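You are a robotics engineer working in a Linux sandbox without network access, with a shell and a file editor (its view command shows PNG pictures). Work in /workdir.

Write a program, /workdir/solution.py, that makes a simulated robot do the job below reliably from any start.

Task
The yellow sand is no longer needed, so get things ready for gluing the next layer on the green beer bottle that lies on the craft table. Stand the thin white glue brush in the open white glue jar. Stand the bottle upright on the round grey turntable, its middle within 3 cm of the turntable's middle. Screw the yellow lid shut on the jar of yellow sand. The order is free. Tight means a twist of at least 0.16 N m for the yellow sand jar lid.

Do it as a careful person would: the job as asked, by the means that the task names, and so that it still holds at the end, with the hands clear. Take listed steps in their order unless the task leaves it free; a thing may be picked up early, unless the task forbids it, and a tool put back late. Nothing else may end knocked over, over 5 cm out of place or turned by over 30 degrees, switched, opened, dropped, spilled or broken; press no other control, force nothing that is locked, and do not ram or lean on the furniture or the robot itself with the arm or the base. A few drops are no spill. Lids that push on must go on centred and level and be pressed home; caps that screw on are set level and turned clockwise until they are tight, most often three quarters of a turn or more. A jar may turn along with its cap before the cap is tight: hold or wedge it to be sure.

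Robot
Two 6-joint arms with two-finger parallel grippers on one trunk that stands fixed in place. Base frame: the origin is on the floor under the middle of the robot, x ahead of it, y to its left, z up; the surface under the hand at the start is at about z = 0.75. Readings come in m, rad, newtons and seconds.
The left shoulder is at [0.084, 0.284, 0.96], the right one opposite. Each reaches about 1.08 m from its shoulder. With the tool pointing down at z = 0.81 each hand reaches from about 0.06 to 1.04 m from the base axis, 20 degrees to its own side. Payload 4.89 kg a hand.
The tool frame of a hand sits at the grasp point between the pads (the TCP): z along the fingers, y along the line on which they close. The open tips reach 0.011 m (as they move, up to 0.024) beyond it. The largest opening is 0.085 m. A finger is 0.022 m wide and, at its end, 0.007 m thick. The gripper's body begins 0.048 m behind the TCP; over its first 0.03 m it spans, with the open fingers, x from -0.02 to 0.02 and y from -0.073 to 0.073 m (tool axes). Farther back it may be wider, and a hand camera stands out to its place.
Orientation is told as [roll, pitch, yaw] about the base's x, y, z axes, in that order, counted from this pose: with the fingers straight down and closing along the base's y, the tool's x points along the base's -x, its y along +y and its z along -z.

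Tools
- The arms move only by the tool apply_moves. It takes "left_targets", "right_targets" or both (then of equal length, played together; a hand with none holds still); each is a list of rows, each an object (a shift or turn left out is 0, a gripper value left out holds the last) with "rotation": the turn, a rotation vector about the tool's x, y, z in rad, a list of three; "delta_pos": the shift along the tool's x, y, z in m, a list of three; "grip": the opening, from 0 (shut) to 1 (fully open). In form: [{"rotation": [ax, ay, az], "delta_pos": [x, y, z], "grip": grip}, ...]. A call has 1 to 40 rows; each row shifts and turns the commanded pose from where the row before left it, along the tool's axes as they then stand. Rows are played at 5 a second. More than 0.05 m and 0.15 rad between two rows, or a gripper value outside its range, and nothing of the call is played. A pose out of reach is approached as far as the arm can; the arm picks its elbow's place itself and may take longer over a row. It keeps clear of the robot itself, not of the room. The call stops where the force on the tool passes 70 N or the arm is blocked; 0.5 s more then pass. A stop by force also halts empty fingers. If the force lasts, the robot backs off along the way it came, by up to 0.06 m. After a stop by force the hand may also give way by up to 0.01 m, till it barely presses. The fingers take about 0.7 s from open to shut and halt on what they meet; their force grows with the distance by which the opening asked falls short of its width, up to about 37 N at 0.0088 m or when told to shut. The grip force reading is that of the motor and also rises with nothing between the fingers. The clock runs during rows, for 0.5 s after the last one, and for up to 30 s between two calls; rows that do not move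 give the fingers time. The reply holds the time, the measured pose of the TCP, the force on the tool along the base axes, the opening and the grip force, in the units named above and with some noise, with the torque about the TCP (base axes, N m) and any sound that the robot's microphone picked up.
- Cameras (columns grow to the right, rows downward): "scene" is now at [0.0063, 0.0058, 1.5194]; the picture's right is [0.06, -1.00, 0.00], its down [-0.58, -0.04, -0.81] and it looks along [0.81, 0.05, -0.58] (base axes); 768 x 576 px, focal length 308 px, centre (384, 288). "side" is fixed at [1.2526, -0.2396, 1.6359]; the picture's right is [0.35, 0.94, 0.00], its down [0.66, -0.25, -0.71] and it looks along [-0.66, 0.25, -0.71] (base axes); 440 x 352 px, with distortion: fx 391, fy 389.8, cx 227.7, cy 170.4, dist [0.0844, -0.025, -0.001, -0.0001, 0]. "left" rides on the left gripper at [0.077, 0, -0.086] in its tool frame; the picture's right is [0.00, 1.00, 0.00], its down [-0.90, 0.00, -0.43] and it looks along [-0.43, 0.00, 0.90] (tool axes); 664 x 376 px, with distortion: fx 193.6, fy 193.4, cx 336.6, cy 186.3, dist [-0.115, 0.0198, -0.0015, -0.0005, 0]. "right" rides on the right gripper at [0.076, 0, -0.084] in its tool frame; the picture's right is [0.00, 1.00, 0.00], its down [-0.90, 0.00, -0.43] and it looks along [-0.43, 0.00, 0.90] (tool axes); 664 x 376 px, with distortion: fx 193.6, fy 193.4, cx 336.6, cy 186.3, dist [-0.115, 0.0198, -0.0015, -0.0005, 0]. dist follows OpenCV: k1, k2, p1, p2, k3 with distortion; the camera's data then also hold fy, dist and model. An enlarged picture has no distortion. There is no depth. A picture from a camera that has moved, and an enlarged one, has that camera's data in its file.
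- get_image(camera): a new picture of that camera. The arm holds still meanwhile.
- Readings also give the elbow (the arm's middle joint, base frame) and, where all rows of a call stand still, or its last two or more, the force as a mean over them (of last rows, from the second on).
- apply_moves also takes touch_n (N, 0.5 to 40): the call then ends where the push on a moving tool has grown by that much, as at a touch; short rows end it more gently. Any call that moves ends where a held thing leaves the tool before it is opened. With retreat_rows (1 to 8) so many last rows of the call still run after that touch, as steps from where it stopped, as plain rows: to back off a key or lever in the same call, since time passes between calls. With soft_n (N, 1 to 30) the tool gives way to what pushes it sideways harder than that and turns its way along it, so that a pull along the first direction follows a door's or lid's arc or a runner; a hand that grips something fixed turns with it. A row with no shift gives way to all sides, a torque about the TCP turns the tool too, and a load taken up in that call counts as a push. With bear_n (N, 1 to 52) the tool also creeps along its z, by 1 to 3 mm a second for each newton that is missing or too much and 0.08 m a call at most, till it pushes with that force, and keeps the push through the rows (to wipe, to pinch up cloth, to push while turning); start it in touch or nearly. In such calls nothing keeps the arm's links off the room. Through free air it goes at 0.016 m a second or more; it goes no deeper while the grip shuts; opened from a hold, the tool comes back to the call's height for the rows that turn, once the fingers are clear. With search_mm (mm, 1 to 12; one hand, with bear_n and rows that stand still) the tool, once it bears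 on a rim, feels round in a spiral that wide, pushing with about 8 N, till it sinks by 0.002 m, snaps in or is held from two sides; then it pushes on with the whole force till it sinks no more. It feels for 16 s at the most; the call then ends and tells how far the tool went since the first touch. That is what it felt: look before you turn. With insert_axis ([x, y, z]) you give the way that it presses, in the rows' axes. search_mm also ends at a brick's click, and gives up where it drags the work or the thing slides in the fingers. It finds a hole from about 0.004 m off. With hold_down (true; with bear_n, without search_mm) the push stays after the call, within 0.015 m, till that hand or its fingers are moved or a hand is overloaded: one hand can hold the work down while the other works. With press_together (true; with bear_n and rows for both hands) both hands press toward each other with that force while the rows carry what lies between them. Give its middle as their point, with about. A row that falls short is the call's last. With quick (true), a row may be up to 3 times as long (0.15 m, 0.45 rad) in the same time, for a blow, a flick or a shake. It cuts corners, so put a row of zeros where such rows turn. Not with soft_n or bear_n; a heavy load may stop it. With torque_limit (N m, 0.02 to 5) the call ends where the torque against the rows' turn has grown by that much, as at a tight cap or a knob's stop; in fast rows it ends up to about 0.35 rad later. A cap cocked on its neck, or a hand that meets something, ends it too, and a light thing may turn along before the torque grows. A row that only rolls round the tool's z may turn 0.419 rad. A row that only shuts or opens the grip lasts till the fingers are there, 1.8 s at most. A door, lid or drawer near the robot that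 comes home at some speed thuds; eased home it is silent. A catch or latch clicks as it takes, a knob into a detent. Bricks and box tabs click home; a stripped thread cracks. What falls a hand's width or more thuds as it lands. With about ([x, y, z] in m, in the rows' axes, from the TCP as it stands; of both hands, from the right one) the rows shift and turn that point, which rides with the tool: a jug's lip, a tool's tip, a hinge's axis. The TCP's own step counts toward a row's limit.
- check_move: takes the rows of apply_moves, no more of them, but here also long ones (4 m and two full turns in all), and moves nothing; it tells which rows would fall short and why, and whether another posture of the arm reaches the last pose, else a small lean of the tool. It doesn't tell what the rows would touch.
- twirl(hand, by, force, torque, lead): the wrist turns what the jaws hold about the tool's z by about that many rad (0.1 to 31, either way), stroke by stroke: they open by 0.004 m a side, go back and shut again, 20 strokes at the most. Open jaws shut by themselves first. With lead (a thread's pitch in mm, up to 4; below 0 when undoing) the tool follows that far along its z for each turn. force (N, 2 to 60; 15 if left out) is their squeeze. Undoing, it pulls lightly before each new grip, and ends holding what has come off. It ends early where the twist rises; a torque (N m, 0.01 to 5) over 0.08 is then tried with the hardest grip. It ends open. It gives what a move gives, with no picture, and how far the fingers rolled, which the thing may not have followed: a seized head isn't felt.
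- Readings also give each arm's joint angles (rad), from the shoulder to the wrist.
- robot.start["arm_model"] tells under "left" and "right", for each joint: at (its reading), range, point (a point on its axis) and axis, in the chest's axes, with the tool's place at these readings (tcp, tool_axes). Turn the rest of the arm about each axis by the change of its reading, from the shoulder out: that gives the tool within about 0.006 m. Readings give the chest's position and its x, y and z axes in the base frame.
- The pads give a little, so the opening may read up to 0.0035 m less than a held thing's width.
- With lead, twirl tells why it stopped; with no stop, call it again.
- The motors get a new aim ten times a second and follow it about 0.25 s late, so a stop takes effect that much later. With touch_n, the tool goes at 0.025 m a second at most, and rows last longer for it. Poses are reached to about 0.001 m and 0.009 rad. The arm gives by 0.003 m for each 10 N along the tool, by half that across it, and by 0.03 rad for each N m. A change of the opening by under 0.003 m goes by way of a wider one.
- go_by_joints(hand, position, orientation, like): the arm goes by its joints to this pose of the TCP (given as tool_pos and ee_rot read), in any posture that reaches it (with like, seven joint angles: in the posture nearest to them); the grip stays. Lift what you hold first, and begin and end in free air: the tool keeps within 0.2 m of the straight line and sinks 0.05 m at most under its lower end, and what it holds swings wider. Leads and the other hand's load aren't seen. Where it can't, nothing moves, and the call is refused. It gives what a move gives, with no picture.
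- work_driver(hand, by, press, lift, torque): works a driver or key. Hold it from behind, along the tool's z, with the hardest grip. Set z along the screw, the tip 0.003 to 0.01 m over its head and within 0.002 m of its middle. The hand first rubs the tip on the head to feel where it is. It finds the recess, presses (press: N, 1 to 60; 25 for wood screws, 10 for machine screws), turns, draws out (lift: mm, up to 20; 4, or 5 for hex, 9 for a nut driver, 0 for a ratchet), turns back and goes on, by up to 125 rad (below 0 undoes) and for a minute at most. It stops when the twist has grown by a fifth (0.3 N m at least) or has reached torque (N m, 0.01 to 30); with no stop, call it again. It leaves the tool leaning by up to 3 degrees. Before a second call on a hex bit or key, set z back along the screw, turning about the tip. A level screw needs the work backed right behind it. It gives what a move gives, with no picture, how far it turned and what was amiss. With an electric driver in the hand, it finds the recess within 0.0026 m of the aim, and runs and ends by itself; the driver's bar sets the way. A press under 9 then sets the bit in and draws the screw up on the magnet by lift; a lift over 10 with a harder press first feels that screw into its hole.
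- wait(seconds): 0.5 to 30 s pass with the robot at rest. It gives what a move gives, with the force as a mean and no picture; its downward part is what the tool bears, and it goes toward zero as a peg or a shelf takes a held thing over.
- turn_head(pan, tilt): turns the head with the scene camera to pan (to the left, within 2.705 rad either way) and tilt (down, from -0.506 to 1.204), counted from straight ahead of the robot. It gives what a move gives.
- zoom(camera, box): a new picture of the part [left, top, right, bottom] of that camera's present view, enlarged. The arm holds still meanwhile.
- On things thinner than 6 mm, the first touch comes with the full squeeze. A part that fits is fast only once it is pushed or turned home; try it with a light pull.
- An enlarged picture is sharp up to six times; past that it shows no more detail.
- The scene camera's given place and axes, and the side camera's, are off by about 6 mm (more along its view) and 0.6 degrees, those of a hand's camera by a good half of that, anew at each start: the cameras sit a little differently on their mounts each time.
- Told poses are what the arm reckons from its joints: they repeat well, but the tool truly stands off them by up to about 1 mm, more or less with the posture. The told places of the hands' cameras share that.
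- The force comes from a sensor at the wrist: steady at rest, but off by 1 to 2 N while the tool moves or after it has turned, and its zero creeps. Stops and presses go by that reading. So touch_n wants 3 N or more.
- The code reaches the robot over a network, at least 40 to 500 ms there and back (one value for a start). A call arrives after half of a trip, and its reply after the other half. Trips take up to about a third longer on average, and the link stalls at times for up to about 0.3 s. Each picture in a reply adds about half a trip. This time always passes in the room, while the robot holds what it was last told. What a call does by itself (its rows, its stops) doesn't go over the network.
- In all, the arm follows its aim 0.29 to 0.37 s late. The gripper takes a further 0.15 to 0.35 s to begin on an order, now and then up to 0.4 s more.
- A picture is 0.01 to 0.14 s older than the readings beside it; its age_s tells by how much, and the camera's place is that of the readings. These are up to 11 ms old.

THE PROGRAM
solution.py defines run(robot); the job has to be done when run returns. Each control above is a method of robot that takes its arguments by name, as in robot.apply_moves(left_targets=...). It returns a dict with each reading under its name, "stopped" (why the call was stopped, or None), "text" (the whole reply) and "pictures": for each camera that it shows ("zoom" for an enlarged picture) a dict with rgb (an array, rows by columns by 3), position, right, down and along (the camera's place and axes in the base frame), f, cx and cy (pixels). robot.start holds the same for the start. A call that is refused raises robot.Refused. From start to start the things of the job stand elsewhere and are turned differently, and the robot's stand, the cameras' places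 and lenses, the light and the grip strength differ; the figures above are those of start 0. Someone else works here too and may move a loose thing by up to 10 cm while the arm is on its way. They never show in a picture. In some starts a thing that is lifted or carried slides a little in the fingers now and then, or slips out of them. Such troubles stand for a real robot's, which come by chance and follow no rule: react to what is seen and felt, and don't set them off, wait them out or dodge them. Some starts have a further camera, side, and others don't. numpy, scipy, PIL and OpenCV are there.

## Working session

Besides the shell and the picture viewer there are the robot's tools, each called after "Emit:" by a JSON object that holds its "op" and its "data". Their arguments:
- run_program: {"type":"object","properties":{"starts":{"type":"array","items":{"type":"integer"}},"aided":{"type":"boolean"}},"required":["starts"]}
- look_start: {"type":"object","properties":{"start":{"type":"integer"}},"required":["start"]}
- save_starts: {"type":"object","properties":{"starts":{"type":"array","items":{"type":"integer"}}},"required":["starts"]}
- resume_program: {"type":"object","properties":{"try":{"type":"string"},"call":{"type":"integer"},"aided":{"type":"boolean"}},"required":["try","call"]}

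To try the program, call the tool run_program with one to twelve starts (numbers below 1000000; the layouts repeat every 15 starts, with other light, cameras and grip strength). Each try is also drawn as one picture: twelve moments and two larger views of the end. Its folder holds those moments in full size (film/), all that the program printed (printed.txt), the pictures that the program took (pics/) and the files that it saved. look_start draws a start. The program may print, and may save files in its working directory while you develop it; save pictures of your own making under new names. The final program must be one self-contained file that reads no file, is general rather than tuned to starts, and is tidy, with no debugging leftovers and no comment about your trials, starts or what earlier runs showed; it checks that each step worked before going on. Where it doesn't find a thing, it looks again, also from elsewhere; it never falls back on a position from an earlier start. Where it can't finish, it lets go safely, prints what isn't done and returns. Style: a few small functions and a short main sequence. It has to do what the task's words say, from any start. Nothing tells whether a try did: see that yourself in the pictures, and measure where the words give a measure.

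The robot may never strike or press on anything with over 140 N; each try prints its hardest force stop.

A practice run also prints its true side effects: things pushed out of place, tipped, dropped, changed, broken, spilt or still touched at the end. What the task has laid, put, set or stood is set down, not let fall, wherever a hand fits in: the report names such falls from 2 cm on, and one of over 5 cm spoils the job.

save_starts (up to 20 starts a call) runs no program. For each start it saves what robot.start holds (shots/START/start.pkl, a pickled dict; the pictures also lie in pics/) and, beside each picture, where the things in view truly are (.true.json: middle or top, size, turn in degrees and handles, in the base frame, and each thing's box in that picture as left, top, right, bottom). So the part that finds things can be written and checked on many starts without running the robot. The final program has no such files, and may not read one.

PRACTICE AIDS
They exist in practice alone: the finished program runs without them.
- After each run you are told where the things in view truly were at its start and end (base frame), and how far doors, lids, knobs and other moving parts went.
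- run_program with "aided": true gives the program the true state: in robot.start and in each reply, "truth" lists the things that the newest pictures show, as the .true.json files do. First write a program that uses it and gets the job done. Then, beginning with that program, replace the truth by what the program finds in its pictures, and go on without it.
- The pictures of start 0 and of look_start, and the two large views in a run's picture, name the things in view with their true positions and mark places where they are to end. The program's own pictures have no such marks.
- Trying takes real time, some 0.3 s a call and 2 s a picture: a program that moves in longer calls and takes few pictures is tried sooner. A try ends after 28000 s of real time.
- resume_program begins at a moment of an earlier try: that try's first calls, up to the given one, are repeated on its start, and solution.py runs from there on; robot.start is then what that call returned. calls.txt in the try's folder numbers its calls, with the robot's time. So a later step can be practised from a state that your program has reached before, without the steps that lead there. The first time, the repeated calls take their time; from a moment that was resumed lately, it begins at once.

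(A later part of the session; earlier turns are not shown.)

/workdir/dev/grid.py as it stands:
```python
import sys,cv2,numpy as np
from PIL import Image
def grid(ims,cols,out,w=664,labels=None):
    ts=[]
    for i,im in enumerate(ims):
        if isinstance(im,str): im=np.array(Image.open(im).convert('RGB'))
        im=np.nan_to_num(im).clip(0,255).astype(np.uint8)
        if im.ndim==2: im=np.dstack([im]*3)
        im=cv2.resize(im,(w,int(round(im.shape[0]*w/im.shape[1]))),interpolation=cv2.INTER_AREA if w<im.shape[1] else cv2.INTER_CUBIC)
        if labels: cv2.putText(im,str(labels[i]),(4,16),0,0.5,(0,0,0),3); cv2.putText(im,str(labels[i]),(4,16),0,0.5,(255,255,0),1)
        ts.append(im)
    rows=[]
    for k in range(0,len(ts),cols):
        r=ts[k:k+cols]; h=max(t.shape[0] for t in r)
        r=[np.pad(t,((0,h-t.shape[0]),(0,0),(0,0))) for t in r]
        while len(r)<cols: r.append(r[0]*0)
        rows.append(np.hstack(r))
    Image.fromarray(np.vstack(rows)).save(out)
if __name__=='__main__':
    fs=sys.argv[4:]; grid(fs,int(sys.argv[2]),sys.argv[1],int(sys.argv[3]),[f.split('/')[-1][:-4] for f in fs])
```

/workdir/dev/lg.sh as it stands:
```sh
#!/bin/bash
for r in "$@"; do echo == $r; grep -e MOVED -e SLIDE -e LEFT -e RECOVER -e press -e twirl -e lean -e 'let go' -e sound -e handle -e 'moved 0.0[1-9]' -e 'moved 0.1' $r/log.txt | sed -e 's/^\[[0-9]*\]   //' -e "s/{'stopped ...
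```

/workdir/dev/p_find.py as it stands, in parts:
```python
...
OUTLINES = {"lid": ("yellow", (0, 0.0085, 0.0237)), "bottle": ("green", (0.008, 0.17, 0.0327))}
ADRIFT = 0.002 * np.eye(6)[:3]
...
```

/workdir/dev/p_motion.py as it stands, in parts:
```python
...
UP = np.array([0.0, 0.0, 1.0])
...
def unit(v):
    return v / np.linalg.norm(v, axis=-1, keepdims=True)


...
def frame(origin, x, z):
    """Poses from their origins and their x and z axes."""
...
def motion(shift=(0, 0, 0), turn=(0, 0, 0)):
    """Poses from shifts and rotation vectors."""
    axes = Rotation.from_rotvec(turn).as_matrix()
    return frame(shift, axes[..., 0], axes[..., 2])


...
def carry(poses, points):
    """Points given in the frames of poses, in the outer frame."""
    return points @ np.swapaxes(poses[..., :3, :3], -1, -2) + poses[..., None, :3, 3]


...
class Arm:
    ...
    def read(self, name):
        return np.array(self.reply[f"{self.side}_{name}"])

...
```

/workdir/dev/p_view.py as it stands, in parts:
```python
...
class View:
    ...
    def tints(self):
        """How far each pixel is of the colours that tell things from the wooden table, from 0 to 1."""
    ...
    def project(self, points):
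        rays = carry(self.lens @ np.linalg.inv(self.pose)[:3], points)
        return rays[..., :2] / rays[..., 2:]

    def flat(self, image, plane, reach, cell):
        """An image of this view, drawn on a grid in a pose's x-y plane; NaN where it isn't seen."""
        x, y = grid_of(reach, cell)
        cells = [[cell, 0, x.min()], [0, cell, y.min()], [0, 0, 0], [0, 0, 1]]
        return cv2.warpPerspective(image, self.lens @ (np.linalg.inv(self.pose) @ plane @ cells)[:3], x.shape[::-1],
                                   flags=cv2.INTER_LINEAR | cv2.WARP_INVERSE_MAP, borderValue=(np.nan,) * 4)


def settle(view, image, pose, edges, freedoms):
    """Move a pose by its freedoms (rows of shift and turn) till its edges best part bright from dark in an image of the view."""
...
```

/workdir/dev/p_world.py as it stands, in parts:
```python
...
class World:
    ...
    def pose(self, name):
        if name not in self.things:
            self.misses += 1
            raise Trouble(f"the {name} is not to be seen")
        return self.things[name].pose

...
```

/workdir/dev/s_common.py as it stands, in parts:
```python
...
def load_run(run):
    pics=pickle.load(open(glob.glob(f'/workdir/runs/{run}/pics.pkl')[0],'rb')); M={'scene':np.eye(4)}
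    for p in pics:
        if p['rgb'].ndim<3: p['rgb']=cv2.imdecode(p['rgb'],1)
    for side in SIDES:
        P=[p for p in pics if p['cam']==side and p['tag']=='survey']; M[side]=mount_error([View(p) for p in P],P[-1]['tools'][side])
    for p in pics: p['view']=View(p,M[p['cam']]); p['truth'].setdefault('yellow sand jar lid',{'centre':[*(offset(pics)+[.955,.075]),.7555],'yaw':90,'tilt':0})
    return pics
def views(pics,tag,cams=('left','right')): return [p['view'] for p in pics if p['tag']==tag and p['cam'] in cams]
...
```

Emit:
{"op": "run_program", "data": {"starts": [13,62,63,66,67,68], "aided": true}}

```text
start 13: the program ran to its end; ended at 781 s after 450 calls; force stops 0; side effects: glue jar/cap was pushed out of place; picture: runs/023_start13/film.png
truly, at the start (base frame, m): glue brush middle [0.693, 0.381, 0.754], turned -110.0 degrees; glue jar middle [0.578, 0.353, 0.797], turned 90.0 degrees; beer bottle middle [0.614, 0.19, 0.787], turned -148.0 degrees; banding wheel top [0.635, -0.355, 0.812], turned 90.0 degrees; yellow sand jar middle [0.855, 0.026, 0.789], turned 146.0 degrees; small spray bottle trigger middle [0.59, -0.23, 0.93], turned to -0.0 degrees (shut 0.0, open 20.0); paint bottle cap middle [0.539, 0.456, 0.862], turned 110.0 degrees; paint bottle cap middle [0.55, 0.437, 0.85], turned 60.0 degrees; pink paint tube cap middle [0.565, 0.422, 0.845], turned 37.0 degrees; white paint tube cap middle [0.575, 0.458, 0.846], turned 108.0 degrees; purple paint tube cap middle [0.515, 0.436, 0.845], turned -67.0 degrees; pink paint tube middle [0.562, 0.426, 0.8], turned 37.0 degrees; white paint tube middle [0.57, 0.457, 0.801], turned 108.0 degrees; purple paint tube middle [0.521, 0.439, 0.801], turned -67.0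 degrees; paint bottle middle [0.539, 0.456, 0.81], turned 110.0 degrees; paint bottle middle [0.55, 0.437, 0.804], turned 60.0 degrees
truly, at the end (base frame, m): glue brush middle [0.587, 0.364, 0.837], turned -130.0 degrees; glue jar middle [0.578, 0.353, 0.797], turned 90.0 degrees; beer bottle middle [0.639, -0.351, 0.951], turned -173.0 degrees; banding wheel top [0.635, -0.355, 0.812], turned 90.0 degrees; yellow sand jar middle [0.857, 0.027, 0.789], turned 129.0 degrees; spares drawer middle [0.591, -0.579, 0.867], slid to 0.0 (shut 0.0, open 0.095); mini drawer chest middle [0.585, -0.63, 0.835], turned 90.0 degrees; paint bottle cap middle [0.539, 0.456, 0.862], turned 110.0 degrees; white paint tube cap middle [0.575, 0.458, 0.846], turned 108.0 degrees; paint bottle cap middle [0.55, 0.437, 0.85], turned 60.0 degrees; purple paint tube cap middle [0.515, 0.436, 0.845], turned -67.0 degrees; sticks drawer middle [0.591, -0.579, 0.785], slid to 0.0 (shut 0.0, open 0.095); pink paint tube cap middle [0.565, 0.422, 0.845], turned 37.0 degrees; glue stick middle [0.545, -0.485, 0.798], turned 90.0 degrees; white paint tube middle [0.57, 0.457, 0.801], turned 108.0 degrees; paint bottle middle [0.539, 0.456, 0.81], turned 110.0 degrees
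truly, parts that move: small spray bottle trigger turns from 0 (shut) to 20 (open) degrees: -0 at the start, -0 to -0 on the way, -0 at the end; spares drawer slides from 0 (shut) to 95 (open) mm: 0 at the start, 0 to 0 on the way, 0 at the end; sticks drawer slides from 0 (shut) to 95 (open) mm: 0 at the start, 0 to 0 on the way, 0 at the end; tubes drawer slides from 0 (shut) to 95 (open) mm: 0 at the start, 0 to 0 on the way, 0 at the end; corks drawer slides from 0 (shut) to 95 (open) mm: 0 at the start, 0 to 0 on the way, 0 at the end; dial turns from 0 (shut) to 355 (open) degrees: 0 at the start, 0 to 0 on the way, 0 at the end; banding wheel plate turns from 0 (shut) to 360 (open) degrees: -0 at the start, -0 to 0.3 on the way, 0.3 at the end
Trouble: the sand jar is no longer where it was
Trouble: the bottle is not in the right hand
The job is done.

start 62: the program ran to its end; ended at 604 s after 311 calls; force stops 0; side effects: none; picture: runs/023_start62/film.png
truly, at the start (base frame, m): glue brush middle [0.693, 0.381, 0.754], turned -110.0 degrees; glue jar middle [0.578, 0.353, 0.797], turned 90.0 degrees; beer bottle middle [0.614, 0.19, 0.787], turned -148.0 degrees; banding wheel top [0.635, -0.355, 0.812], turned 90.0 degrees; yellow sand jar middle [0.823, 0.068, 0.789], turned 111.0 degrees; small spray bottle trigger middle [0.59, -0.23, 0.93], turned to -0.0 degrees (shut 0.0, open 20.0); paint bottle cap middle [0.539, 0.456, 0.862], turned 110.0 degrees; paint bottle cap middle [0.55, 0.437, 0.85], turned 60.0 degrees; pink paint tube cap middle [0.565, 0.422, 0.845], turned 37.0 degrees; purple paint tube cap middle [0.515, 0.436, 0.845], turned -67.0 degrees; white paint tube cap middle [0.575, 0.458, 0.846],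 turned 108.0 degrees; red sand jar lid middle [0.558, -0.14, 0.826], turned 87.0 degrees; blue sand jar lid middle [0.55, -0.045, 0.826], turned 78.0 degrees; small spray bottle middle [0.56, -0.235, 0.862], turned -170.0 degrees; pink paint tube middle [0.562, 0.426, 0.8], turned 37.0 degrees; purple paint tube middle [0.521, 0.439, 0.801], turned -67.0 degrees
truly, at the end (base frame, m): glue brush middle [0.574, 0.35, 0.846], turned -46.0 degrees; glue jar middle [0.578, 0.353, 0.797], turned 90.0 degrees; beer bottle middle [0.63, -0.355, 0.951], turned 142.0 degrees; banding wheel top [0.635, -0.355, 0.812], turned 90.0 degrees; yellow sand jar middle [0.825, 0.074, 0.789], turned 103.0 degrees; spares drawer middle [0.591, -0.579, 0.867], slid to 0.0 (shut 0.0, open 0.095); mini drawer chest middle [0.585, -0.63, 0.835], turned 90.0 degrees; paint bottle cap middle [0.539, 0.456, 0.862], turned 110.0 degrees; white paint tube cap middle [0.575, 0.458, 0.846], turned 108.0 degrees; paint bottle cap middle [0.55, 0.437, 0.85], turned 60.0 degrees; purple paint tube cap middle [0.515, 0.436, 0.845], turned -67.0 degrees; corks drawer middle [0.591, -0.681, 0.785], slid to 0.0 (shut 0.0, open 0.095); sticks drawer middle [0.591, -0.579, 0.785], slid to 0.0 (shut 0.0, open 0.095); pink paint tube cap middle [0.565, 0.422, 0.845], turned 37.0 degrees; glue stick middle [0.545, -0.485, 0.798], turned 90.0 degrees; white paint tube middle [0.57, 0.457, 0.801], turned 108.0 degrees
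truly, parts that move: small spray bottle trigger turns from 0 (shut) to 20 (open) degrees: -0 at the start, -0 to -0 on the way, -0 at the end; spares drawer slides from 0 (shut) to 95 (open) mm: 0 at the start, 0 to 0 on the way, 0 at the end; corks drawer slides from 0 (shut) to 95 (open) mm: 0 at the start, 0 to 0 on the way, 0 at the end; sticks drawer slides from 0 (shut) to 95 (open) mm: 0 at the start, 0 to 0 on the way, 0 at the end; tubes drawer slides from 0 (shut) to 95 (open) mm: 0 at the start, 0 to 0 on the way, 0 at the end; dial turns from 0 (shut) to 355 (open) degrees: 0 at the start, 0 to 0 on the way, 0 at the end; banding wheel plate turns from 0 (shut) to 360 (open) degrees: -0 at the start, -0.1 to -0 on the way, -0.1 at the end
The job is done.

start 63: the program ran to its end; ended at 519 s after 297 calls; force stops 0; side effects: none; picture: runs/023_start63/film.png
truly, at the start (base frame, m): glue brush middle [0.693, 0.431, 0.754], turned -110.0 degrees; glue jar middle [0.578, 0.403, 0.797], turned 90.0 degrees; beer bottle middle [0.614, 0.24, 0.787], turned -148.0 degrees; banding wheel top [0.635, -0.305, 0.812], turned 90.0 degrees; yellow sand jar middle [0.652, 0.041, 0.789], turned -127.0 degrees; small spray bottle trigger middle [0.59, -0.18, 0.93], turned to -0.0 degrees (shut 0.0, open 20.0); pink paint tube cap middle [0.565, 0.472, 0.845], turned 37.0 degrees; paint bottle cap middle [0.55, 0.487, 0.85], turned 60.0 degrees; paint bottle cap middle [0.539, 0.506, 0.862], turned 110.0 degrees; purple paint tube cap middle [0.515, 0.486, 0.845], turned -67.0 degrees; white paint tube cap middle [0.575, 0.508, 0.846], turned 108.0 degrees; pink paint tube middle [0.562, 0.476, 0.8], turned 37.0 degrees; purple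 paint tube middle [0.521, 0.489, 0.801], turned -67.0 degrees; paint bottle middle [0.55, 0.487, 0.804], turned 60.0 degrees; paint bottle middle [0.539, 0.506, 0.81], turned 110.0 degrees; white paint tube middle [0.57, 0.507, 0.801], turned 108.0 degrees
truly, at the end (base frame, m): glue brush middle [0.578, 0.403, 0.845], turned 164.0 degrees; glue jar middle [0.578, 0.403, 0.797], turned 90.0 degrees; beer bottle middle [0.636, -0.301, 0.951], turned 154.0 degrees; banding wheel top [0.635, -0.305, 0.812], turned 90.0 degrees; yellow sand jar middle [0.65, 0.038, 0.789], turned -153.0 degrees; tubes drawer middle [0.591, -0.631, 0.867], slid to 0.0 (shut 0.0, open 0.095); spares drawer middle [0.591, -0.529, 0.867], slid to 0.0 (shut 0.0, open 0.095); paint bottle cap middle [0.539, 0.506, 0.862], turned 110.0 degrees; mini drawer chest middle [0.585, -0.58, 0.835], turned 90.0 degrees; white paint tube cap middle [0.575, 0.508, 0.846], turned 108.0 degrees; paint bottle cap middle [0.55, 0.487, 0.85], turned 60.0 degrees; purple paint tube cap middle [0.515, 0.486, 0.845], turned -67.0 degrees; pink paint tube cap middle [0.565, 0.472, 0.845], turned 37.0 degrees; corks drawer middle [0.591, -0.631, 0.785], slid to 0.0 (shut 0.0, open 0.095); paint bottle middle [0.539, 0.506, 0.81], turned 110.0 degrees; white paint tube middle [0.57, 0.507, 0.801], turned 108.0 degrees
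truly, parts that move: small spray bottle trigger turns from 0 (shut) to 20 (open) degrees: -0 at the start, -0 to -0 on the way, -0 at the end; tubes drawer slides from 0 (shut) to 95 (open) mm: 0 at the start, 0 to 0 on the way, 0 at the end; spares drawer slides from 0 (shut) to 95 (open) mm: 0 at the start, 0 to 0 on the way, 0 at the end; corks drawer slides from 0 (shut) to 95 (open) mm: 0 at the start, 0 to 0 on the way, 0 at the end; sticks drawer slides from 0 (shut) to 95 (open) mm: 0 at the start, 0 to 0 on the way, 0 at the end; dial turns from 0 (shut) to 355 (open) degrees: 0 at the start, 0 to 0 on the way, 0 at the end; banding wheel plate turns from 0 (shut) to 360 (open) degrees: -0 at the start, -0 to -0 on the way, 0 at the end
The job is done.

start 66: the program ran to its end; ended at 531 s after 299 calls; force stops 0; side effects: none; picture: runs/023_start66/film.png
truly, at the start (base frame, m): glue brush middle [0.693, 0.381, 0.754], turned -110.0 degrees; glue jar middle [0.578, 0.353, 0.797], turned 90.0 degrees; beer bottle middle [0.614, 0.19, 0.787], turned -148.0 degrees; banding wheel top [0.635, -0.355, 0.812], turned 90.0 degrees; yellow sand jar middle [0.774, 0.048, 0.789], turned -100.0 degrees; small spray bottle trigger middle [0.59, -0.23, 0.93], turned to -0.0 degrees (shut 0.0, open 20.0); paint bottle cap middle [0.539, 0.456, 0.862], turned 110.0 degrees; pink paint tube cap middle [0.565, 0.422, 0.845], turned 37.0 degrees; paint bottle cap middle [0.55, 0.437, 0.85], turned 60.0 degrees; white paint tube cap middle [0.575, 0.458, 0.846], turned 108.0 degrees; purple paint tube cap middle [0.515, 0.436, 0.845], turned -67.0 degrees; red sand jar lid middle [0.558, -0.14, 0.826], turned 87.0 degrees; pink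 paint tube middle [0.562, 0.426, 0.8], turned 37.0 degrees; white paint tube middle [0.57, 0.457, 0.801], turned 108.0 degrees; paint bottle middle [0.55, 0.437, 0.804], turned 60.0 degrees; small spray bottle middle [0.56, -0.235, 0.862], turned -170.0 degrees
truly, at the end (base frame, m): glue brush middle [0.578, 0.354, 0.845], turned 16.0 degrees; glue jar middle [0.578, 0.353, 0.797], turned 90.0 degrees; beer bottle middle [0.651, -0.348, 0.951], turned 141.0 degrees; banding wheel top [0.635, -0.355, 0.812], turned 90.0 degrees; yellow sand jar middle [0.774, 0.047, 0.789], turned -114.0 degrees; spares drawer middle [0.591, -0.579, 0.867], slid to 0.0 (shut 0.0, open 0.095); mini drawer chest middle [0.585, -0.63, 0.835], turned 90.0 degrees; paint bottle cap middle [0.539, 0.456, 0.862], turned 110.0 degrees; white paint tube cap middle [0.575, 0.458, 0.846], turned 108.0 degrees; paint bottle cap middle [0.55, 0.437, 0.85], turned 60.0 degrees; purple paint tube cap middle [0.515, 0.436, 0.845], turned -67.0 degrees; sticks drawer middle [0.591, -0.579, 0.785], slid to 0.0 (shut 0.0, open 0.095); pink paint tube cap middle [0.565, 0.422, 0.845], turned 37.0 degrees; glue stick middle [0.545, -0.485, 0.798], turned 90.0 degrees; paint bottle middle [0.539, 0.456, 0.81], turned 110.0 degrees; white paint tube middle [0.57, 0.457, 0.801], turned 108.0 degrees
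truly, parts that move: small spray bottle trigger turns from 0 (shut) to 20 (open) degrees: -0 at the start, -0 to -0 on the way, -0 at the end; spares drawer slides from 0 (shut) to 95 (open) mm: 0 at the start, 0 to 0 on the way, 0 at the end; sticks drawer slides from 0 (shut) to 95 (open) mm: 0 at the start, 0 to 0 on the way, 0 at the end; tubes drawer slides from 0 (shut) to 95 (open) mm: 0 at the start, 0 to 0 on the way, 0 at the end; corks drawer slides from 0 (shut) to 95 (open) mm: 0 at the start, 0 to 0 on the way, 0 at the end; dial turns from 0 (shut) to 355 (open) degrees: 0 at the start, 0 to 0 on the way, 0 at the end; banding wheel plate turns from 0 (shut) to 360 (open) degrees: -0 at the start, -0 to 0.2 on the way, 0.2 at the end
The job is done.

start 67: the program ran to its end; ended at 563 s after 303 calls; force stops 0; side effects: none; picture: runs/023_start67/film.png
truly, at the start (base frame, m): glue brush middle [0.643, 0.381, 0.754], turned -110.0 degrees; glue jar middle [0.528, 0.353, 0.797], turned 90.0 degrees; beer bottle middle [0.564, 0.19, 0.787], turned -148.0 degrees; banding wheel top [0.585, -0.355, 0.812], turned 90.0 degrees; yellow sand jar middle [0.954, -0.055, 0.789], turned 169.0 degrees; small spray bottle trigger middle [0.54, -0.23, 0.93], turned to -0.0 degrees (shut 0.0, open 20.0); small spray bottle middle [0.51, -0.235, 0.862], turned -170.0 degrees; red sand jar lid middle [0.508, -0.14, 0.826], turned 87.0 degrees; blue sand jar lid middle [0.5, -0.045, 0.826], turned 78.0 degrees; funnel middle [0.627, -0.126, 0.791], turned -70.0 degrees; red sand jar middle [0.508, -0.14, 0.789], turned 87.0 degrees; pink paint tube cap middle [0.515, 0.422, 0.845], turned 37.0 degrees; banding wheel plate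 middle [0.585, -0.355, 0.805], turned to -0.0 degrees (shut 0.0, open 360.0); paint bottle cap middle [0.5, 0.437, 0.85], turned 60.0 degrees; paint bottle cap middle [0.489, 0.456, 0.862], turned 110.0 degrees; mixing cup middle [0.765, -0.145, 0.78], turned 90.0 degrees
truly, at the end (base frame, m): glue brush middle [0.527, 0.352, 0.845], turned 163.0 degrees; glue jar middle [0.528, 0.353, 0.797], turned 90.0 degrees; beer bottle middle [0.603, -0.349, 0.951], turned 142.0 degrees; banding wheel top [0.585, -0.355, 0.812], turned 90.0 degrees; yellow sand jar middle [0.954, -0.053, 0.789], turned 140.0 degrees; tubes drawer middle [0.541, -0.681, 0.867], slid to 0.0 (shut 0.0, open 0.095); spares drawer middle [0.541, -0.579, 0.867], slid to 0.0 (shut 0.0, open 0.095); mini drawer chest middle [0.535, -0.63, 0.835], turned 90.0 degrees; paint bottle cap middle [0.489, 0.456, 0.862], turned 110.0 degrees; white paint tube cap middle [0.525, 0.458, 0.846], turned 108.0 degrees; paint bottle cap middle [0.5, 0.437, 0.85], turned 60.0 degrees; corks drawer middle [0.541, -0.681, 0.785], slid to 0.0 (shut 0.0, open 0.095); purple paint tube cap middle [0.465, 0.436, 0.845], turned -67.0 degrees; sticks drawer middle [0.541, -0.579, 0.785], slid to 0.0 (shut 0.0, open 0.095); pink paint tube cap middle [0.515, 0.422, 0.845], turned 37.0 degrees; glue stick middle [0.495, -0.485, 0.798], turned 90.0 degrees
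truly, parts that move: small spray bottle trigger turns from 0 (shut) to 20 (open) degrees: -0 at the start, -0 to -0 on the way, -0 at the end; banding wheel plate turns from 0 (shut) to 360 (open) degrees: -0 at the start, -0 to 0.4 on the way, 0.4 at the end; tubes drawer slides from 0 (shut) to 95 (open) mm: 0 at the start, 0 to 0 on the way, 0 at the end; spares drawer slides from 0 (shut) to 95 (open) mm: 0 at the start, 0 to 0 on the way, 0 at the end; corks drawer slides from 0 (shut) to 95 (open) mm: 0 at the start, 0 to 0 on the way, 0 at the end; sticks drawer slides from 0 (shut) to 95 (open) mm: 0 at the start, 0 to 0 on the way, 0 at the end; dial turns from 0 (shut) to 355 (open) degrees: 0 at the start, 0 to 0 on the way, 0 at the end
The job is done.

start 68: the program ran to its end; ended at 692 s after 386 calls; force stops 0; side effects: none; picture: runs/023_start68/film.png
truly, at the start (base frame, m): glue brush middle [0.693, 0.382, 0.754], turned -110.0 degrees; glue jar middle [0.578, 0.354, 0.797], turned 90.0 degrees; beer bottle middle [0.614, 0.19, 0.787], turned -148.0 degrees; banding wheel top [0.635, -0.355, 0.812], turned 90.0 degrees; yellow sand jar middle [0.937, -0.073, 0.789], turned -139.0 degrees; small spray bottle trigger middle [0.59, -0.229, 0.93], turned to -0.0 degrees (shut 0.0, open 20.0); red sand jar lid middle [0.558, -0.14, 0.826], turned 87.0 degrees; blue sand jar lid middle [0.55, -0.045, 0.826], turned 78.0 degrees; small spray bottle middle [0.56, -0.235, 0.862], turned -170.0 degrees; red sand jar middle [0.558, -0.14, 0.789], turned 87.0 degrees; blue sand jar middle [0.55, -0.045, 0.789], turned 78.0 degrees; funnel middle [0.677, -0.126, 0.791], turned -70.0 degrees; pink paint tube cap middle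 [0.565, 0.423, 0.845], turned 37.0 degrees; paint bottle cap middle [0.55, 0.437, 0.85], turned 60.0 degrees; paint bottle cap middle [0.539, 0.457, 0.862], turned 110.0 degrees; purple paint tube cap middle [0.515, 0.436, 0.845], turned -67.0 degrees
truly, at the end (base frame, m): glue brush middle [0.577, 0.352, 0.846], turned -70.0 degrees; glue jar middle [0.578, 0.354, 0.797], turned 90.0 degrees; beer bottle middle [0.642, -0.351, 0.951], turned -151.0 degrees; banding wheel top [0.635, -0.355, 0.812], turned 90.0 degrees; yellow sand jar middle [0.933, -0.07, 0.789], turned -149.0 degrees; spares drawer middle [0.591, -0.579, 0.867], slid to 0.0 (shut 0.0, open 0.095); mini drawer chest middle [0.585, -0.63, 0.835], turned 90.0 degrees; paint bottle cap middle [0.539, 0.457, 0.862], turned 110.0 degrees; white paint tube cap middle [0.575, 0.459, 0.846], turned 108.0 degrees; paint bottle cap middle [0.55, 0.437, 0.85], turned 60.0 degrees; purple paint tube cap middle [0.515, 0.436, 0.845], turned -67.0 degrees; sticks drawer middle [0.591, -0.579, 0.785], slid to 0.0 (shut 0.0, open 0.095); pink paint tube cap middle [0.565, 0.423, 0.845], turned 37.0 degrees; glue stick middle [0.545, -0.485, 0.798], turned 90.0 degrees; paint bottle middle [0.539, 0.457, 0.81], turned 110.0 degrees; white paint tube middle [0.57, 0.457, 0.801], turned 108.0 degrees
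truly, parts that move: small spray bottle trigger turns from 0 (shut) to 20 (open) degrees: -0 at the start, -0 to -0 on the way, -0 at the end; spares drawer slides from 0 (shut) to 95 (open) mm: 0 at the start, 0 to 0 on the way, 0 at the end; sticks drawer slides from 0 (shut) to 95 (open) mm: 0 at the start, 0 to 0 on the way, 0 at the end; tubes drawer slides from 0 (shut) to 95 (open) mm: 0 at the start, 0 to 0 on the way, 0 at the end; corks drawer slides from 0 (shut) to 95 (open) mm: 0 at the start, 0 to 0 on the way, 0 at the end; dial turns from 0 (shut) to 355 (open) degrees: 0 at the start, 0 to 0 on the way, 0 at the end; banding wheel plate turns from 0 (shut) to 360 (open) degrees: -0 at the start, -0 to 0.2 on the way, 0.2 at the end
Trouble: the right hand was stopped (stopped in row 5 (right hand): the held thing left the tool; the commanded pose is now the measured one)
The job is done.
```

```bash
cd /workdir; dev/lg.sh runs/023_start{13,68}; for s in 62 63 66 67; do dev/lg.sh runs/023_start$s | grep -e == -e press -e bottle -e lean -e handle -e twirl | cut -c1-110; done
```

```text
== runs/023_start13
[105] press True [-0.379 0.25 5.475] [-0.256 0.641 7.398]
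[117] press True [ 0.887 0.653 13.775] [ 3.979 -0.205 8.695]
[129] press True [0.971 0.932 8.635] [-0.299 2.656 9.435]
[135] RECOVER the sand jar is no longer where it was ['run', 'shut_jar', 'put_lid_on', 'sight_goal', 'inspect', 'find_near']
[147] let go lid [ 0.6 -0.6 1.3]a0.2t9 foot z 0.755
[261] press True [-0.433 -0.676 0.917] [-0.322 -0.503 1.198]
[261] let go lid [1.5 1.5 0.7]a0.2t0 foot z 0.824
[334] SLIDE yellow sand jar lid by [3.4 0.6 0.4] at [0.622 0.101 1.135] tilt 1
[334] twirl rose to the torque asked for', 't': 333.6, 'fingers rolled': 4.555, 'strokes': 3}
[368] let go sand jar [-1.1 -1.7 1.5]a0.0t0 foot z 0.752
[477] LEFT HAND beer bottle [0.613 0.19 0.787] -> [0.631 0.21 0.788] yaw -141.0 tilt 90 tools [[0.52, 0.66, 1.2], [0.62, 0.18, 0.84]]
[477] RECOVER the bottle is not in the right hand ['run', 'stand_bottle', 'take', 'check_hold']
[603] SLIDE beer bottle by [12.1 0. 2. ] at [ 0.634 -0.354 0.988] tilt 1
[604] lean 0.0 0.239 true 1
[611] let go bottle [ 0.8 0.9 11.6]a0.2t1 foot z 0.825
[726] let go brush [ 0. -0.9 -123.9]a0.3t89 foot z 0.753
[734] LEFT HAND glue brush [0.577 0.352 0.968] -> [0.587 0.364 0.837] yaw -130.0 tilt 74 tools [[0.65, 0.51, 1.16], [0.52, -0.66, 1.2]]
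[781] handle True 0.595
== runs/023_start68
[108] press True [-0.382 0.096 3.289] [-1.32 1.014 3.377]
[122] press True [-0.25 0.252 3.489] [1.174 0.314 3.565]
[135] press True [-0.131 -0.511 3.789] [-1.557 0.125 3.585]
[149] press True [ 0.361 -0.138 -0.531] [ 0.295 -1.095 -0.63 ]
[149] let go lid [ 0.2 -1.3 -1.1]a0.0t0 foot z 0.822
[232] SLIDE yellow sand jar lid by [ 3. 0.6 -1.9] at [ 0.618 -0.097 1.135] tilt 1
[232] twirl rose to the torque asked for', 't': 232.4, 'fingers rolled': 4.485, 'strokes': 3}
[267] let go sand jar [ 0.2 -3.8 1.8]a0.3t1 foot z 0.752
[371] LEFT HAND beer bottle [0.614 0.19 0.788] -> [0.63 0.218 0.788] yaw -136.0 tilt 90 tools [[0.52, 0.66, 1.2], [0.62, 0.18, 0.84]]
[371] RECOVER the right hand was stopped (stopped in row 5 (right hand): the held thing left the tool; the commanded pose is now the measured one) ['run', 'stand_bottle',
[490] SLIDE beer bottle by [ 3.5 -1.2 -2.5] at [ 0.534 -0.173 1.186] tilt 33
[495] SLIDE beer bottle by [3.7 0. 1.5] at [ 0.632 -0.355 0.99 ] tilt 8
[496] lean -5.2 0.231 true 7
[503] lean 0.0 0.232 true 3
[510] let go bottle [ 2.2 0.7 11.5]a0.4t2 foot z 0.824
[511] LEFT HAND beer bottle [ 0.635 -0.353 0.952] -> [ 0.642 -0.351 0.951] yaw -151.0 tilt 0 tools [[0.52, 0.66, 1.2], [0.64, -0.35, 0.95]]
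[631] let go brush [-0.7 0.7 -2.5]a0.2t89 foot z 0.752
[692] handle True 0.465
== runs/023_start62
[131] press True [-0.055 0.25 4.937] [-0.865 -0.699 4.936]
[157] press True [-0.203 -0.393 2.417] [-0.203 -1.466 0.499]
[245] twirl rose to the torque asked for', 't': 245.0, 'fingers rolled': 4.485, 'strokes': 3}
[410] SLIDE beer bottle by [7.1 0.2 2.1] at [ 0.633 -0.354 0.989] tilt 1
[411] lean -3.906 0.253 true 1
[417] lean 0.0 0.266 true 2
[424] SLIDE beer bottle by [ 5.4 -0.4 0.9] at [ 0.634 -0.354 0.952] tilt 2
[424] let go bottle [ 1.4 0.3 16.2]a0.3t2 foot z 0.829
[604] handle True 0.511
== runs/023_start63
[114] press True [-0.068 0.176 -0.623] [-0.22 0.658 1.658]
[190] twirl rose to the torque asked for', 't': 189.9, 'fingers rolled': 4.503, 'strokes': 3}
[333] lean 0.0 0.301 true 0
[343] let go bottle [-0.7 0.3 2. ]a0.2t0 foot z 0.814
[518] handle True 0.446
== runs/023_start66
[109] press True [-0.275 -0.192 0.577] [-0.118 0.089 0.6 ]
[188] twirl rose to the torque asked for', 't': 187.8, 'fingers rolled': 4.52, 'strokes': 3}
[337] lean 4.141 0.293 true 1
[342] lean 0.0 0.291 true 4
[351] let go bottle [1.4 0.4 3.9]a0.1t4 foot z 0.818
[352] LEFT HAND beer bottle [ 0.634 -0.356 0.953] -> [ 0.651 -0.348 0.951] yaw 141.0 tilt 0 tools [[0.52, 0.66
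[531] handle True 0.459
== runs/023_start67
[110] press True [-0.477 -0.049 1.169] [-0.33 0.008 1.088]
[200] twirl rose to the torque asked for', 't': 199.6, 'fingers rolled': 4.695, 'strokes': 3}
[361] lean 3.733 0.279 true 0
[369] lean 0.0 0.272 true 4
[377] let go bottle [-1. 0.9 4.6]a0.3t4 foot z 0.819
[379] LEFT HAND beer bottle [ 0.589 -0.354 0.953] -> [ 0.603 -0.349 0.951] yaw 142.0 tilt 0 tools [[0.52, 0.66
[563] handle True 0.422
```

View /workdir/runs/023_start13/film.png

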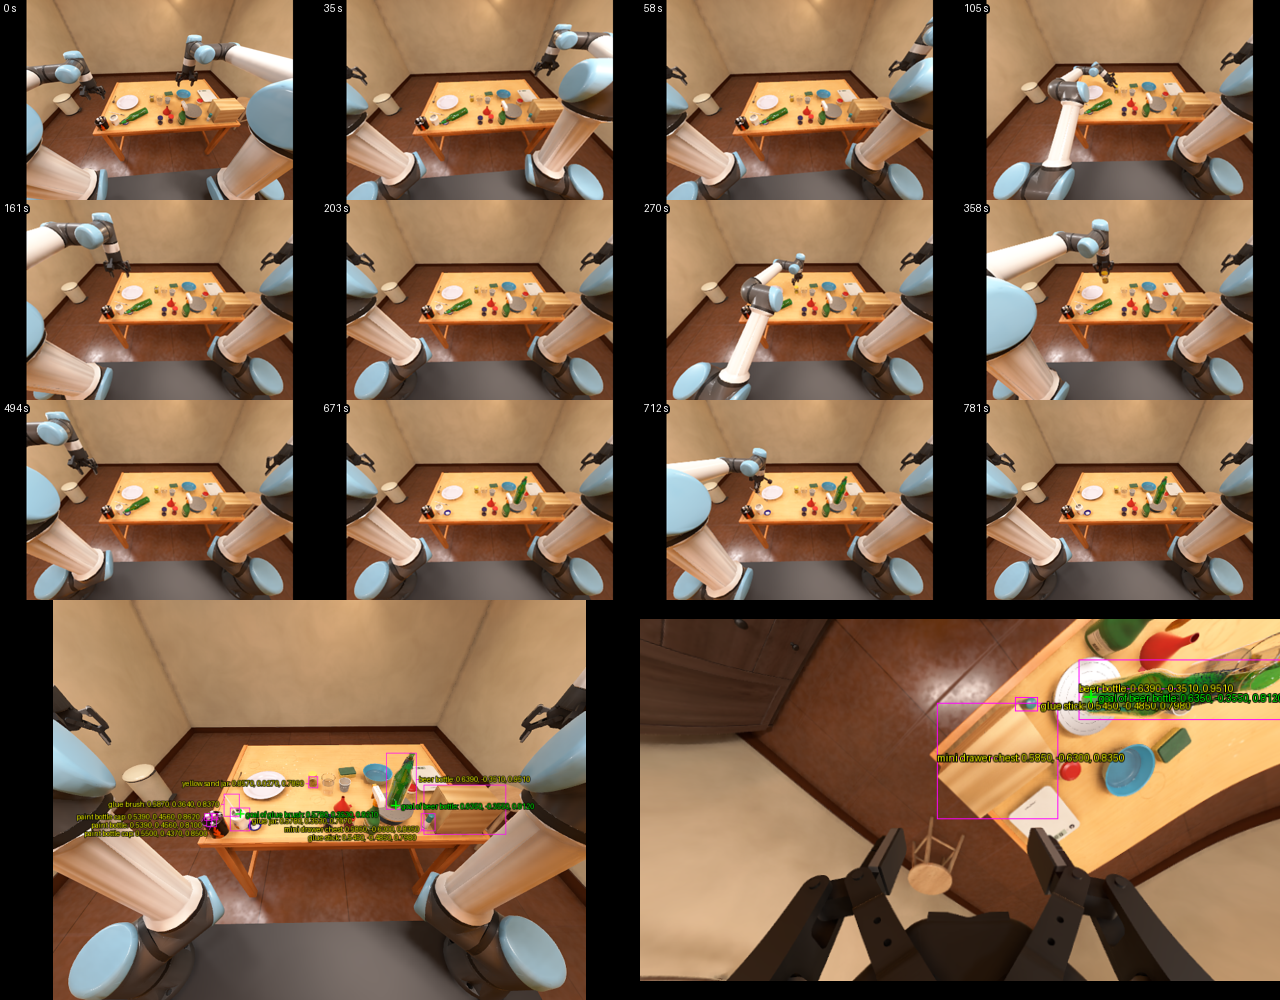

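```bash
cd /workdir; cat > dev/m11.py <<'E'
exec(open('/workdir/dev/s_common.py').read())
rows=[]
for run in ['023_start13','023_start68']:
    pics=load_run(run); row=[]
    tags=sorted({p['tag'] for p in pics if p['tag'].startswith('survey')})
    for tag in tags[-4:-1]:
        vs=[v for v in views(pics,tag,('left',))]; vs=sorted(vs,key=lambda v:np.linalg.norm(v.pose[:2,3]-[.5,.22]))[:1]
        row.append(np.nan_to_num(vs[0].flat(vs[0].rgb,motion([0.6,0.22,0.765]),0.2,0.001)).transpose(1,0,2)[::-1,::-1])
    rows.append(np.hstack(row))
cv2.imwrite('/workdir/out/m11.png',np.vstack(rows)[...,::-1].astype(np.uint8))
E
python dev/m11.py; grep -e bottle runs/023_start13/log.txt | grep -e plan -e inspect | cut -c1-120;  grep -e bottle runs/023_start68/log.txt | grep -e plan -e inspect | cut -c1-120
```

```text
[432] plan bottle right [0] 0.018 0.042
[454] inspect bottle moved 0.001 ['29', 's58', 's58'] [-2.1 -0.   1. ]a0.0t90
[544] plan bottle right [0] 0.03 0.041
[568] inspect bottle moved 0.002 ['32', 's65', 's65'] [-0.6 -0.1  0. ]a0.4t90
[330] plan bottle right [1] 0.018 0.041
[351] inspect bottle moved 0.006 ['34', 's59', 's59'] [-2.5  3.8  1. ]a0.0t90
[436] plan bottle right [0] 0.026 0.04
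[461] inspect bottle moved 0.005 ['26', 's58', 's58'] [-2.5  3.9  1. ]a1.2t90
```

View /workdir/out/m11.png

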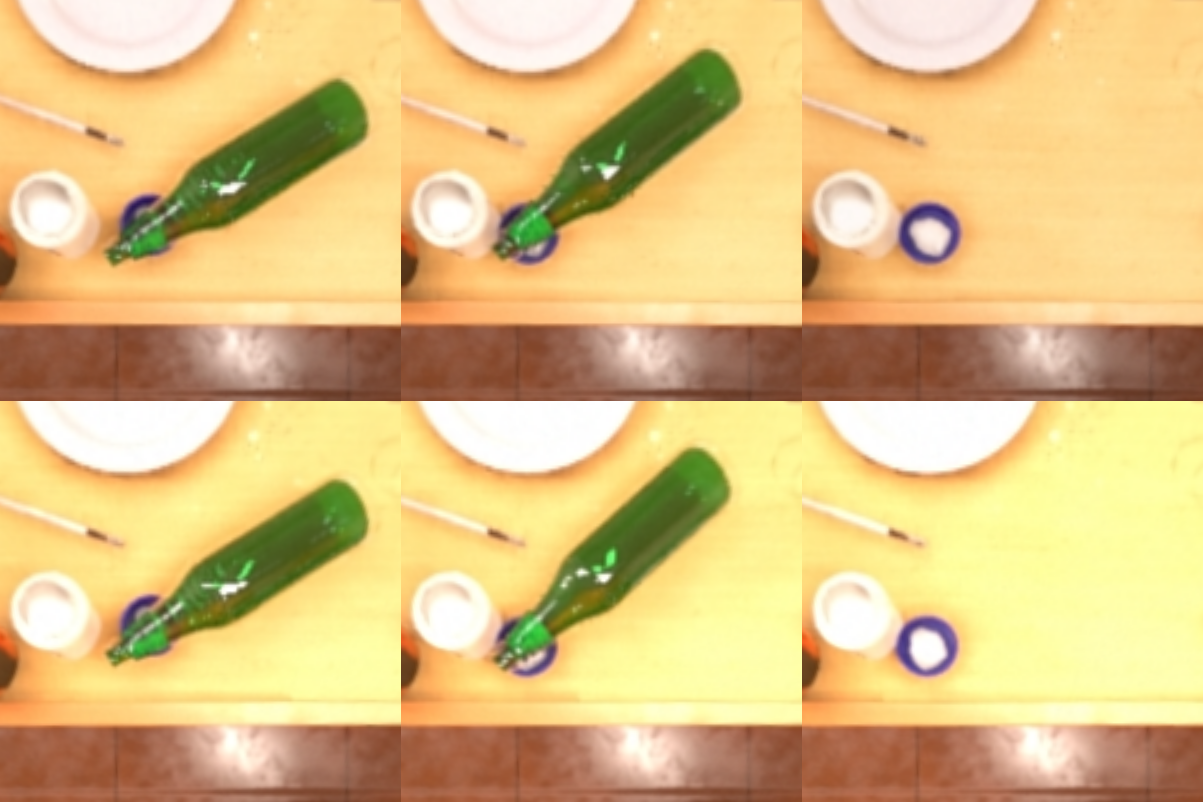

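```bash
cd /workdir; awk '$2>349 && $2<376' runs/023_start68/calls.txt; awk '$2>452 && $2<480' runs/023_start13/calls.txt | tr '\n' ';'; for s in 13 62 63 66 67 68; do echo == $s; grep -e 'inspect sand' -e 'measure lid' -e press -e 'plan lid' runs/023_start$s/log.txt | sed 's/  */ /g' | cut -c1-75 | head -$([ $s = 13 -o $s = 68 ] && echo 14 || echo 5); done
```

```text
181 350.7 s apply_moves
182 350.8 s get_image
183 362.5 s apply_moves
184 365.7 s apply_moves
185 367.8 s apply_moves
186 370.7 s apply_moves
187 372.6 s apply_moves
188 374.4 s apply_moves
249 454.3 s apply_moves;250 454.5 s get_image;251 469.6 s apply_moves;252 472.8 s apply_moves;253 474.9 s apply_moves;254 477.3 s apply_moves;255 479.2 s apply_moves;== 13
[60] plan lid left [4] 0.024 0.033
[97] inspect sand jar moved 0.004 29 [1.4 1.6 0. ]a0.0t0
[97] measure lid s68 shift [ 0.985 -0.194 1.542] [ 0. -1.2 1.4]a0.2t0
[105] measure lid s66 shift [0.156 0.483 1.878] [ 0.1 -0.7 2.9]a0.3t0
[105] press True [-0.379 0.25 5.475] [-0.256 0.641 7.398]
[110] inspect sand jar moved 0.001 28 [1.4 2.4 0. ]a0.0t0
[110] measure lid s42 shift [-1.442 1.928 4.427] [-0.9 -0.3 6.8]a0.3t5
[117] measure lid s64 shift [ 1.733 -0.772 -5.113] [ 0.4 -0.8 1.2]a0.3t6
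[117] press True [ 0.887 0.653 13.775] [ 3.979 -0.205 8.695]
[122] inspect sand jar moved 0.001 27 [1.2 2.4 0. ]a0.0t0
[122] measure lid s65 shift [ 0.126 -0.43 -1.125] [ 0.6 -1.5 -0.4]a0.6t7
[129] measure lid s58 shift [-0.235 0.616 0.887] [ 0.9 -1. 0.9]a0.6t10
[129] press True [0.971 0.932 8.635] [-0.299 2.656 9.435]
[204] plan lid left [1] 0.02 0.04
== 62
[62] plan lid left [1] 0.042 0.042
[113] inspect sand jar moved 0.002 57 [-1.1 -1.6 0. ]a0.0t0
[113] measure lid s78 shift [-0.411 -0.195 -0.462] [-0.6 -1.5 -0.3]a0.3t0
[131] measure lid s68 shift [-0.848 -0.986 -0.003] [ 0. -0.3 -0.6]a0.1t3
[131] press True [-0.055 0.25 4.937] [-0.865 -0.699 4.936]
== 63
[57] plan lid left [1] 0.058 0.032
[105] inspect sand jar moved 0.002 65 [-0.1 -0.1 0. ]a0.0t0
[105] measure lid s84 shift [-0.967 2.124 -1.02 ] [-0.2 0.7 -0.8]a0.1t0
[114] measure lid s76 shift [-0.154 0.475 2.28 ] [-0.3 1.6 1.2]a0.0t0
[114] press True [-0.068 0.176 -0.623] [-0.22 0.658 1.658]
== 66
[62] plan lid left [1] 0.055 0.034
[100] inspect sand jar moved 0.005 59 [-1.3 0.3 0. ]a0.0t0
[100] measure lid s79 shift [-1.36 -2.134 1.682] [-1.2 -0.7 0.4]a0.2t0
[109] measure lid s64 shift [0.252 0.258 0.019] [-1.4 -0.6 0.1]a0.2t0
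[109] press True [-0.275 -0.192 0.577] [-0.118 0.089 0.6 ]
== 67
[62] plan lid left [2] 0.051 0.047
[101] inspect sand jar moved 0.002 42 [-1.9 0.7 0. ]a0.0t0
[101] measure lid s93 shift [-0.506 -0.621 -2.34 ] [-0.8 -0.9 -2.2]a0.0t0
[110] measure lid s83 shift [ 0.088 -0.015 -0.08 ] [-0.2 -0.3 -2.4]a0.2t5
[110] press True [-0.477 -0.049 1.169] [-0.33 0.008 1.088]
== 68
[62] plan lid left [2] 0.04 0.038
[99] inspect sand jar moved 0.001 41 [-1.1 -0.2 0. ]a0.0t0
[99] measure lid s85 shift [-0.644 -0.479 -1.92 ] [-0.3 -1.1 -1.1]a0.2t0
[108] measure lid s82 shift [-1.035 0.98 0.074] [-0.4 -1.2 -1.1]a0.3t1
[108] press True [-0.382 0.096 3.289] [-1.32 1.014 3.377]
[114] inspect sand jar moved 0.0 40 [-1.1 -0.2 0. ]a0.0t0
[114] measure lid s85 shift [ 0.175 -0.519 0.317] [-0. -1.3 -1.1]a0.3t0
[122] measure lid s82 shift [0.143 0.021 0.08 ] [ 0.1 -0.9 -0.9]a0.1t0
[122] press True [-0.25 0.252 3.489] [1.174 0.314 3.565]
[127] inspect sand jar moved 0.0 42 [-1.1 -0.2 0. ]a0.0t0
[127] measure lid s85 shift [ 0.32 0.393 -0.18 ] [ 0.1 -1.6 -0.7]a0.0t0
[135] measure lid s84 shift [-0.426 -0.273 -0.2 ] [-0.6 -1.1 -1.9]a0.1t0
[135] press True [-0.131 -0.511 3.789] [-1.557 0.125 3.585]
[140] inspect sand jar moved 0.0 42 [-1.1 -0.2 0. ]a0.0t0
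```

```bash
cd /workdir; cat > dev/m12.py <<'E'
exec(open('/workdir/dev/s_common.py').read())
import re
ims=[]
for run in ['023_start13','023_start62','023_start63','023_start67','023_start68','023_start66','022_start49','022_start54']:
    pics=load_run(run); C=[p for p in pics if p['tag']=='close' and p['f']>300 and p['cam']!='scene']
    for p in C:
        T=p['truth']['yellow sand jar lid']; tool=p['tools'][p['cam']]; c=np.array(T['centre']); J=p['truth']['yellow sand jar']
        if run=='023_start67' and p['t']<200: print('67',p['t'],T['centre'],T['tilt'],J['centre'],J['tilt'])
        if np.linalg.norm(c-tool[:3,3])>0.03 or p['widths'][p['cam']]>0.05: continue
        v=p['view']; x=unit(np.cross(tool[:3,1],UP)); g=frame(c-0.0055*UP,x,UP)
        cyl=partial(cylinder_edges,*OUTLINES['lid'][1])
        f3,P3=settle(v,v.tints['yellow'],g,cyl,ADRIFT); t0=time.time()
        f4,P4=settle(v,v.tints['yellow'],g,cyl,np.vstack([ADRIFT,[0,0,0,0,0.04,0]]))
        e=lambda P:(carry(P,np.array([0.0055*UP]))[0]-c)*1000
        print(run[4:],round(p['t']),'slope %.2f'%np.arcsin(-tool[2,2]),'t',T['tilt'],'| %.2f'%f3,e(P3).round(1),'| %.2f'%f4,e(P4).round(1),'%.1f'%np.degrees(np.arcsin(P4[:3,2]@x)))
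        if run in('023_start13','023_start63') and len(ims)<9: 
            u=v.project(c[None])[0].astype(int); ims.append(cv2.getRectSubPix(v.rgb,(260,260),(float(u[0]),float(u[1]))))
cv2.imwrite('/workdir/out/m12.png',np.hstack([ims[i] for i in (0,1,2,3,6)])[...,::-1].astype(np.uint8))
E
python dev/m12.py
```

```text
start13 97 slope 0.77 t 0 | 0.68 [ 0.1 -1.5  1.3] | 0.67 [ 0.  -1.3  2.2] -4.6
start13 105 slope 0.77 t 0 | 0.67 [ 0.  -0.7  2.3] | 0.67 [ 0.2 -0.7  2.5] 0.6
start13 110 slope 0.77 t 5 | 0.64 [ 0.3 -1.2  0.9] | 0.68 [ 0.3 -1.6  0.8] -4.0
start13 117 slope 0.77 t 6 | 0.65 [ 0.6 -0.8  0.9] | 0.68 [ 0.5 -0.9  0.9] -1.7
start13 122 slope 0.78 t 7 | 0.64 [ 0.5 -1.5  0.3] | 0.64 [ 0.4 -1.8  1.3] -9.6
start13 129 slope 0.78 t 10 | 0.60 [ 1.2 -1.4 -1. ] | 0.64 [ 0.8 -1.7  0.3] -9.0
start13 135 slope 0.77 t 9 | 0.63 [ 0.9 -1.  -0.1] | 0.63 [ 0.8 -1.   0.3] -3.0
start13 253 slope 1.22 t 0 | 0.72 [0.7 1.  1.4] | 0.71 [1.  1.3 1. ] -5.7
start13 261 slope 1.22 t 0 | 0.61 [ 0.8  0.  -0.4] | 0.63 [1.7 1.8 1. ] -7.7
start62 113 slope 1.22 t 0 | 0.76 [-0.5 -1.5  0.2] | 0.75 [-0.7 -1.5  0.7] 3.9
start62 131 slope 1.22 t 3 | 0.68 [ 0.  -0.2 -0.5] | 0.67 [ 0.1 -0.3  0.5] 4.4
start62 137 slope 1.22 t 3 | 0.78 [-0.5 -0.1 -1.1] | 0.78 [-0.6 -0.4 -2.1] -5.0
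start62 157 slope 1.22 t 5 | 0.74 [-0.4 -1.5 -0.7] | 0.74 [-0.4 -1.5 -0.5] -1.7
start63 105 slope 1.22 t 0 | 0.83 [-0.2  0.7 -0.8] | 0.85 [-0.3  0.9 -0.7] -2.5
start63 114 slope 1.22 t 0 | 0.77 [-0.3  1.6  1.3] | 0.68 [-0.3  0.5  1.7] 8.0
67 86.2 [0.905, 0.025, 0.755] 0 [0.954, -0.055, 0.789] 0
67 101.3 [0.906, -0.014, 0.868] 0 [0.954, -0.055, 0.789] 0
start67 101 slope 1.07 t 0 | 0.93 [-0.7 -0.9 -2.1] | 0.92 [-0.7 -0.9 -2.1] 1.0
67 110.4 [0.952, -0.054, 0.832] 5 [0.954, -0.055, 0.789] 0
start67 110 slope 1.07 t 5 | 0.84 [-0.2 -0.2 -2.3] | 0.82 [-0.2 -0.3 -2.8] -6.7
67 131.6 [0.954, -0.055, 0.829] 0 [0.954, -0.055, 0.789] 0
67 177.5 [0.62, -0.1, 1.139] 0 [0.62, -0.1, 1.099] 0
start68 99 slope 1.07 t 0 | 0.85 [-0.3 -1.1 -1. ] | 0.84 [-0.6 -1.  -0.6] 4.6
start68 108 slope 1.07 t 1 | 0.83 [-0.5 -1.3 -1.3] | 0.83 [-0.5 -1.3 -1.3] -0.2
start68 114 slope 1.08 t 0 | 0.85 [-0.  -1.3 -1.1] | 0.85 [ 0.  -1.3 -1. ] 0.6
start68 122 slope 1.07 t 0 | 0.82 [ 0.1 -0.9 -0.8] | 0.81 [ 0.1 -0.8 -0.6] 2.2
start68 127 slope 1.07 t 0 | 0.85 [ 0.1 -1.7 -0.8] | 0.84 [-0.1 -1.8 -2. ] -3.3
start68 135 slope 1.07 t 0 | 0.84 [-0.7 -1.1 -2. ] | 0.82 [-0.7 -1.1 -1.8] 1.6
start68 140 slope 1.07 t 0 | 0.85 [-0.  -1.1 -0.8] | 0.83 [-0.1 -1.  -0.7] 2.8
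start68 149 slope 1.07 t 0 | 0.82 [ 0.1 -1.3 -1.2] | 0.83 [ 0.1 -1.3 -1.2] -1.6
start66 100 slope 1.22 t 0 | 0.79 [-1.2 -0.6  0.4] | 0.79 [-1.2 -0.6  0.3] 0.5
start66 109 slope 1.22 t 0 | 0.63 [-1.3 -0.7  0.3] | 0.63 [-1.4 -0.8 -0.2] -2.2
start49 94 slope 1.36 t 0 | 0.63 [ 0.1 -0.5 -1.1] | 0.62 [ 0.3 -0.5 -0.9] 3.3
start49 112 slope 1.37 t 0 | 0.36 [-1.6 -4.2  6.3] | 0.39 [-1.2 -3.4  6.9] 5.9
start54 101 slope 1.07 t 2 | 0.69 [-1.9 -0.7  0.9] | 0.69 [-2.2 -0.5  0.8] 2.4
```

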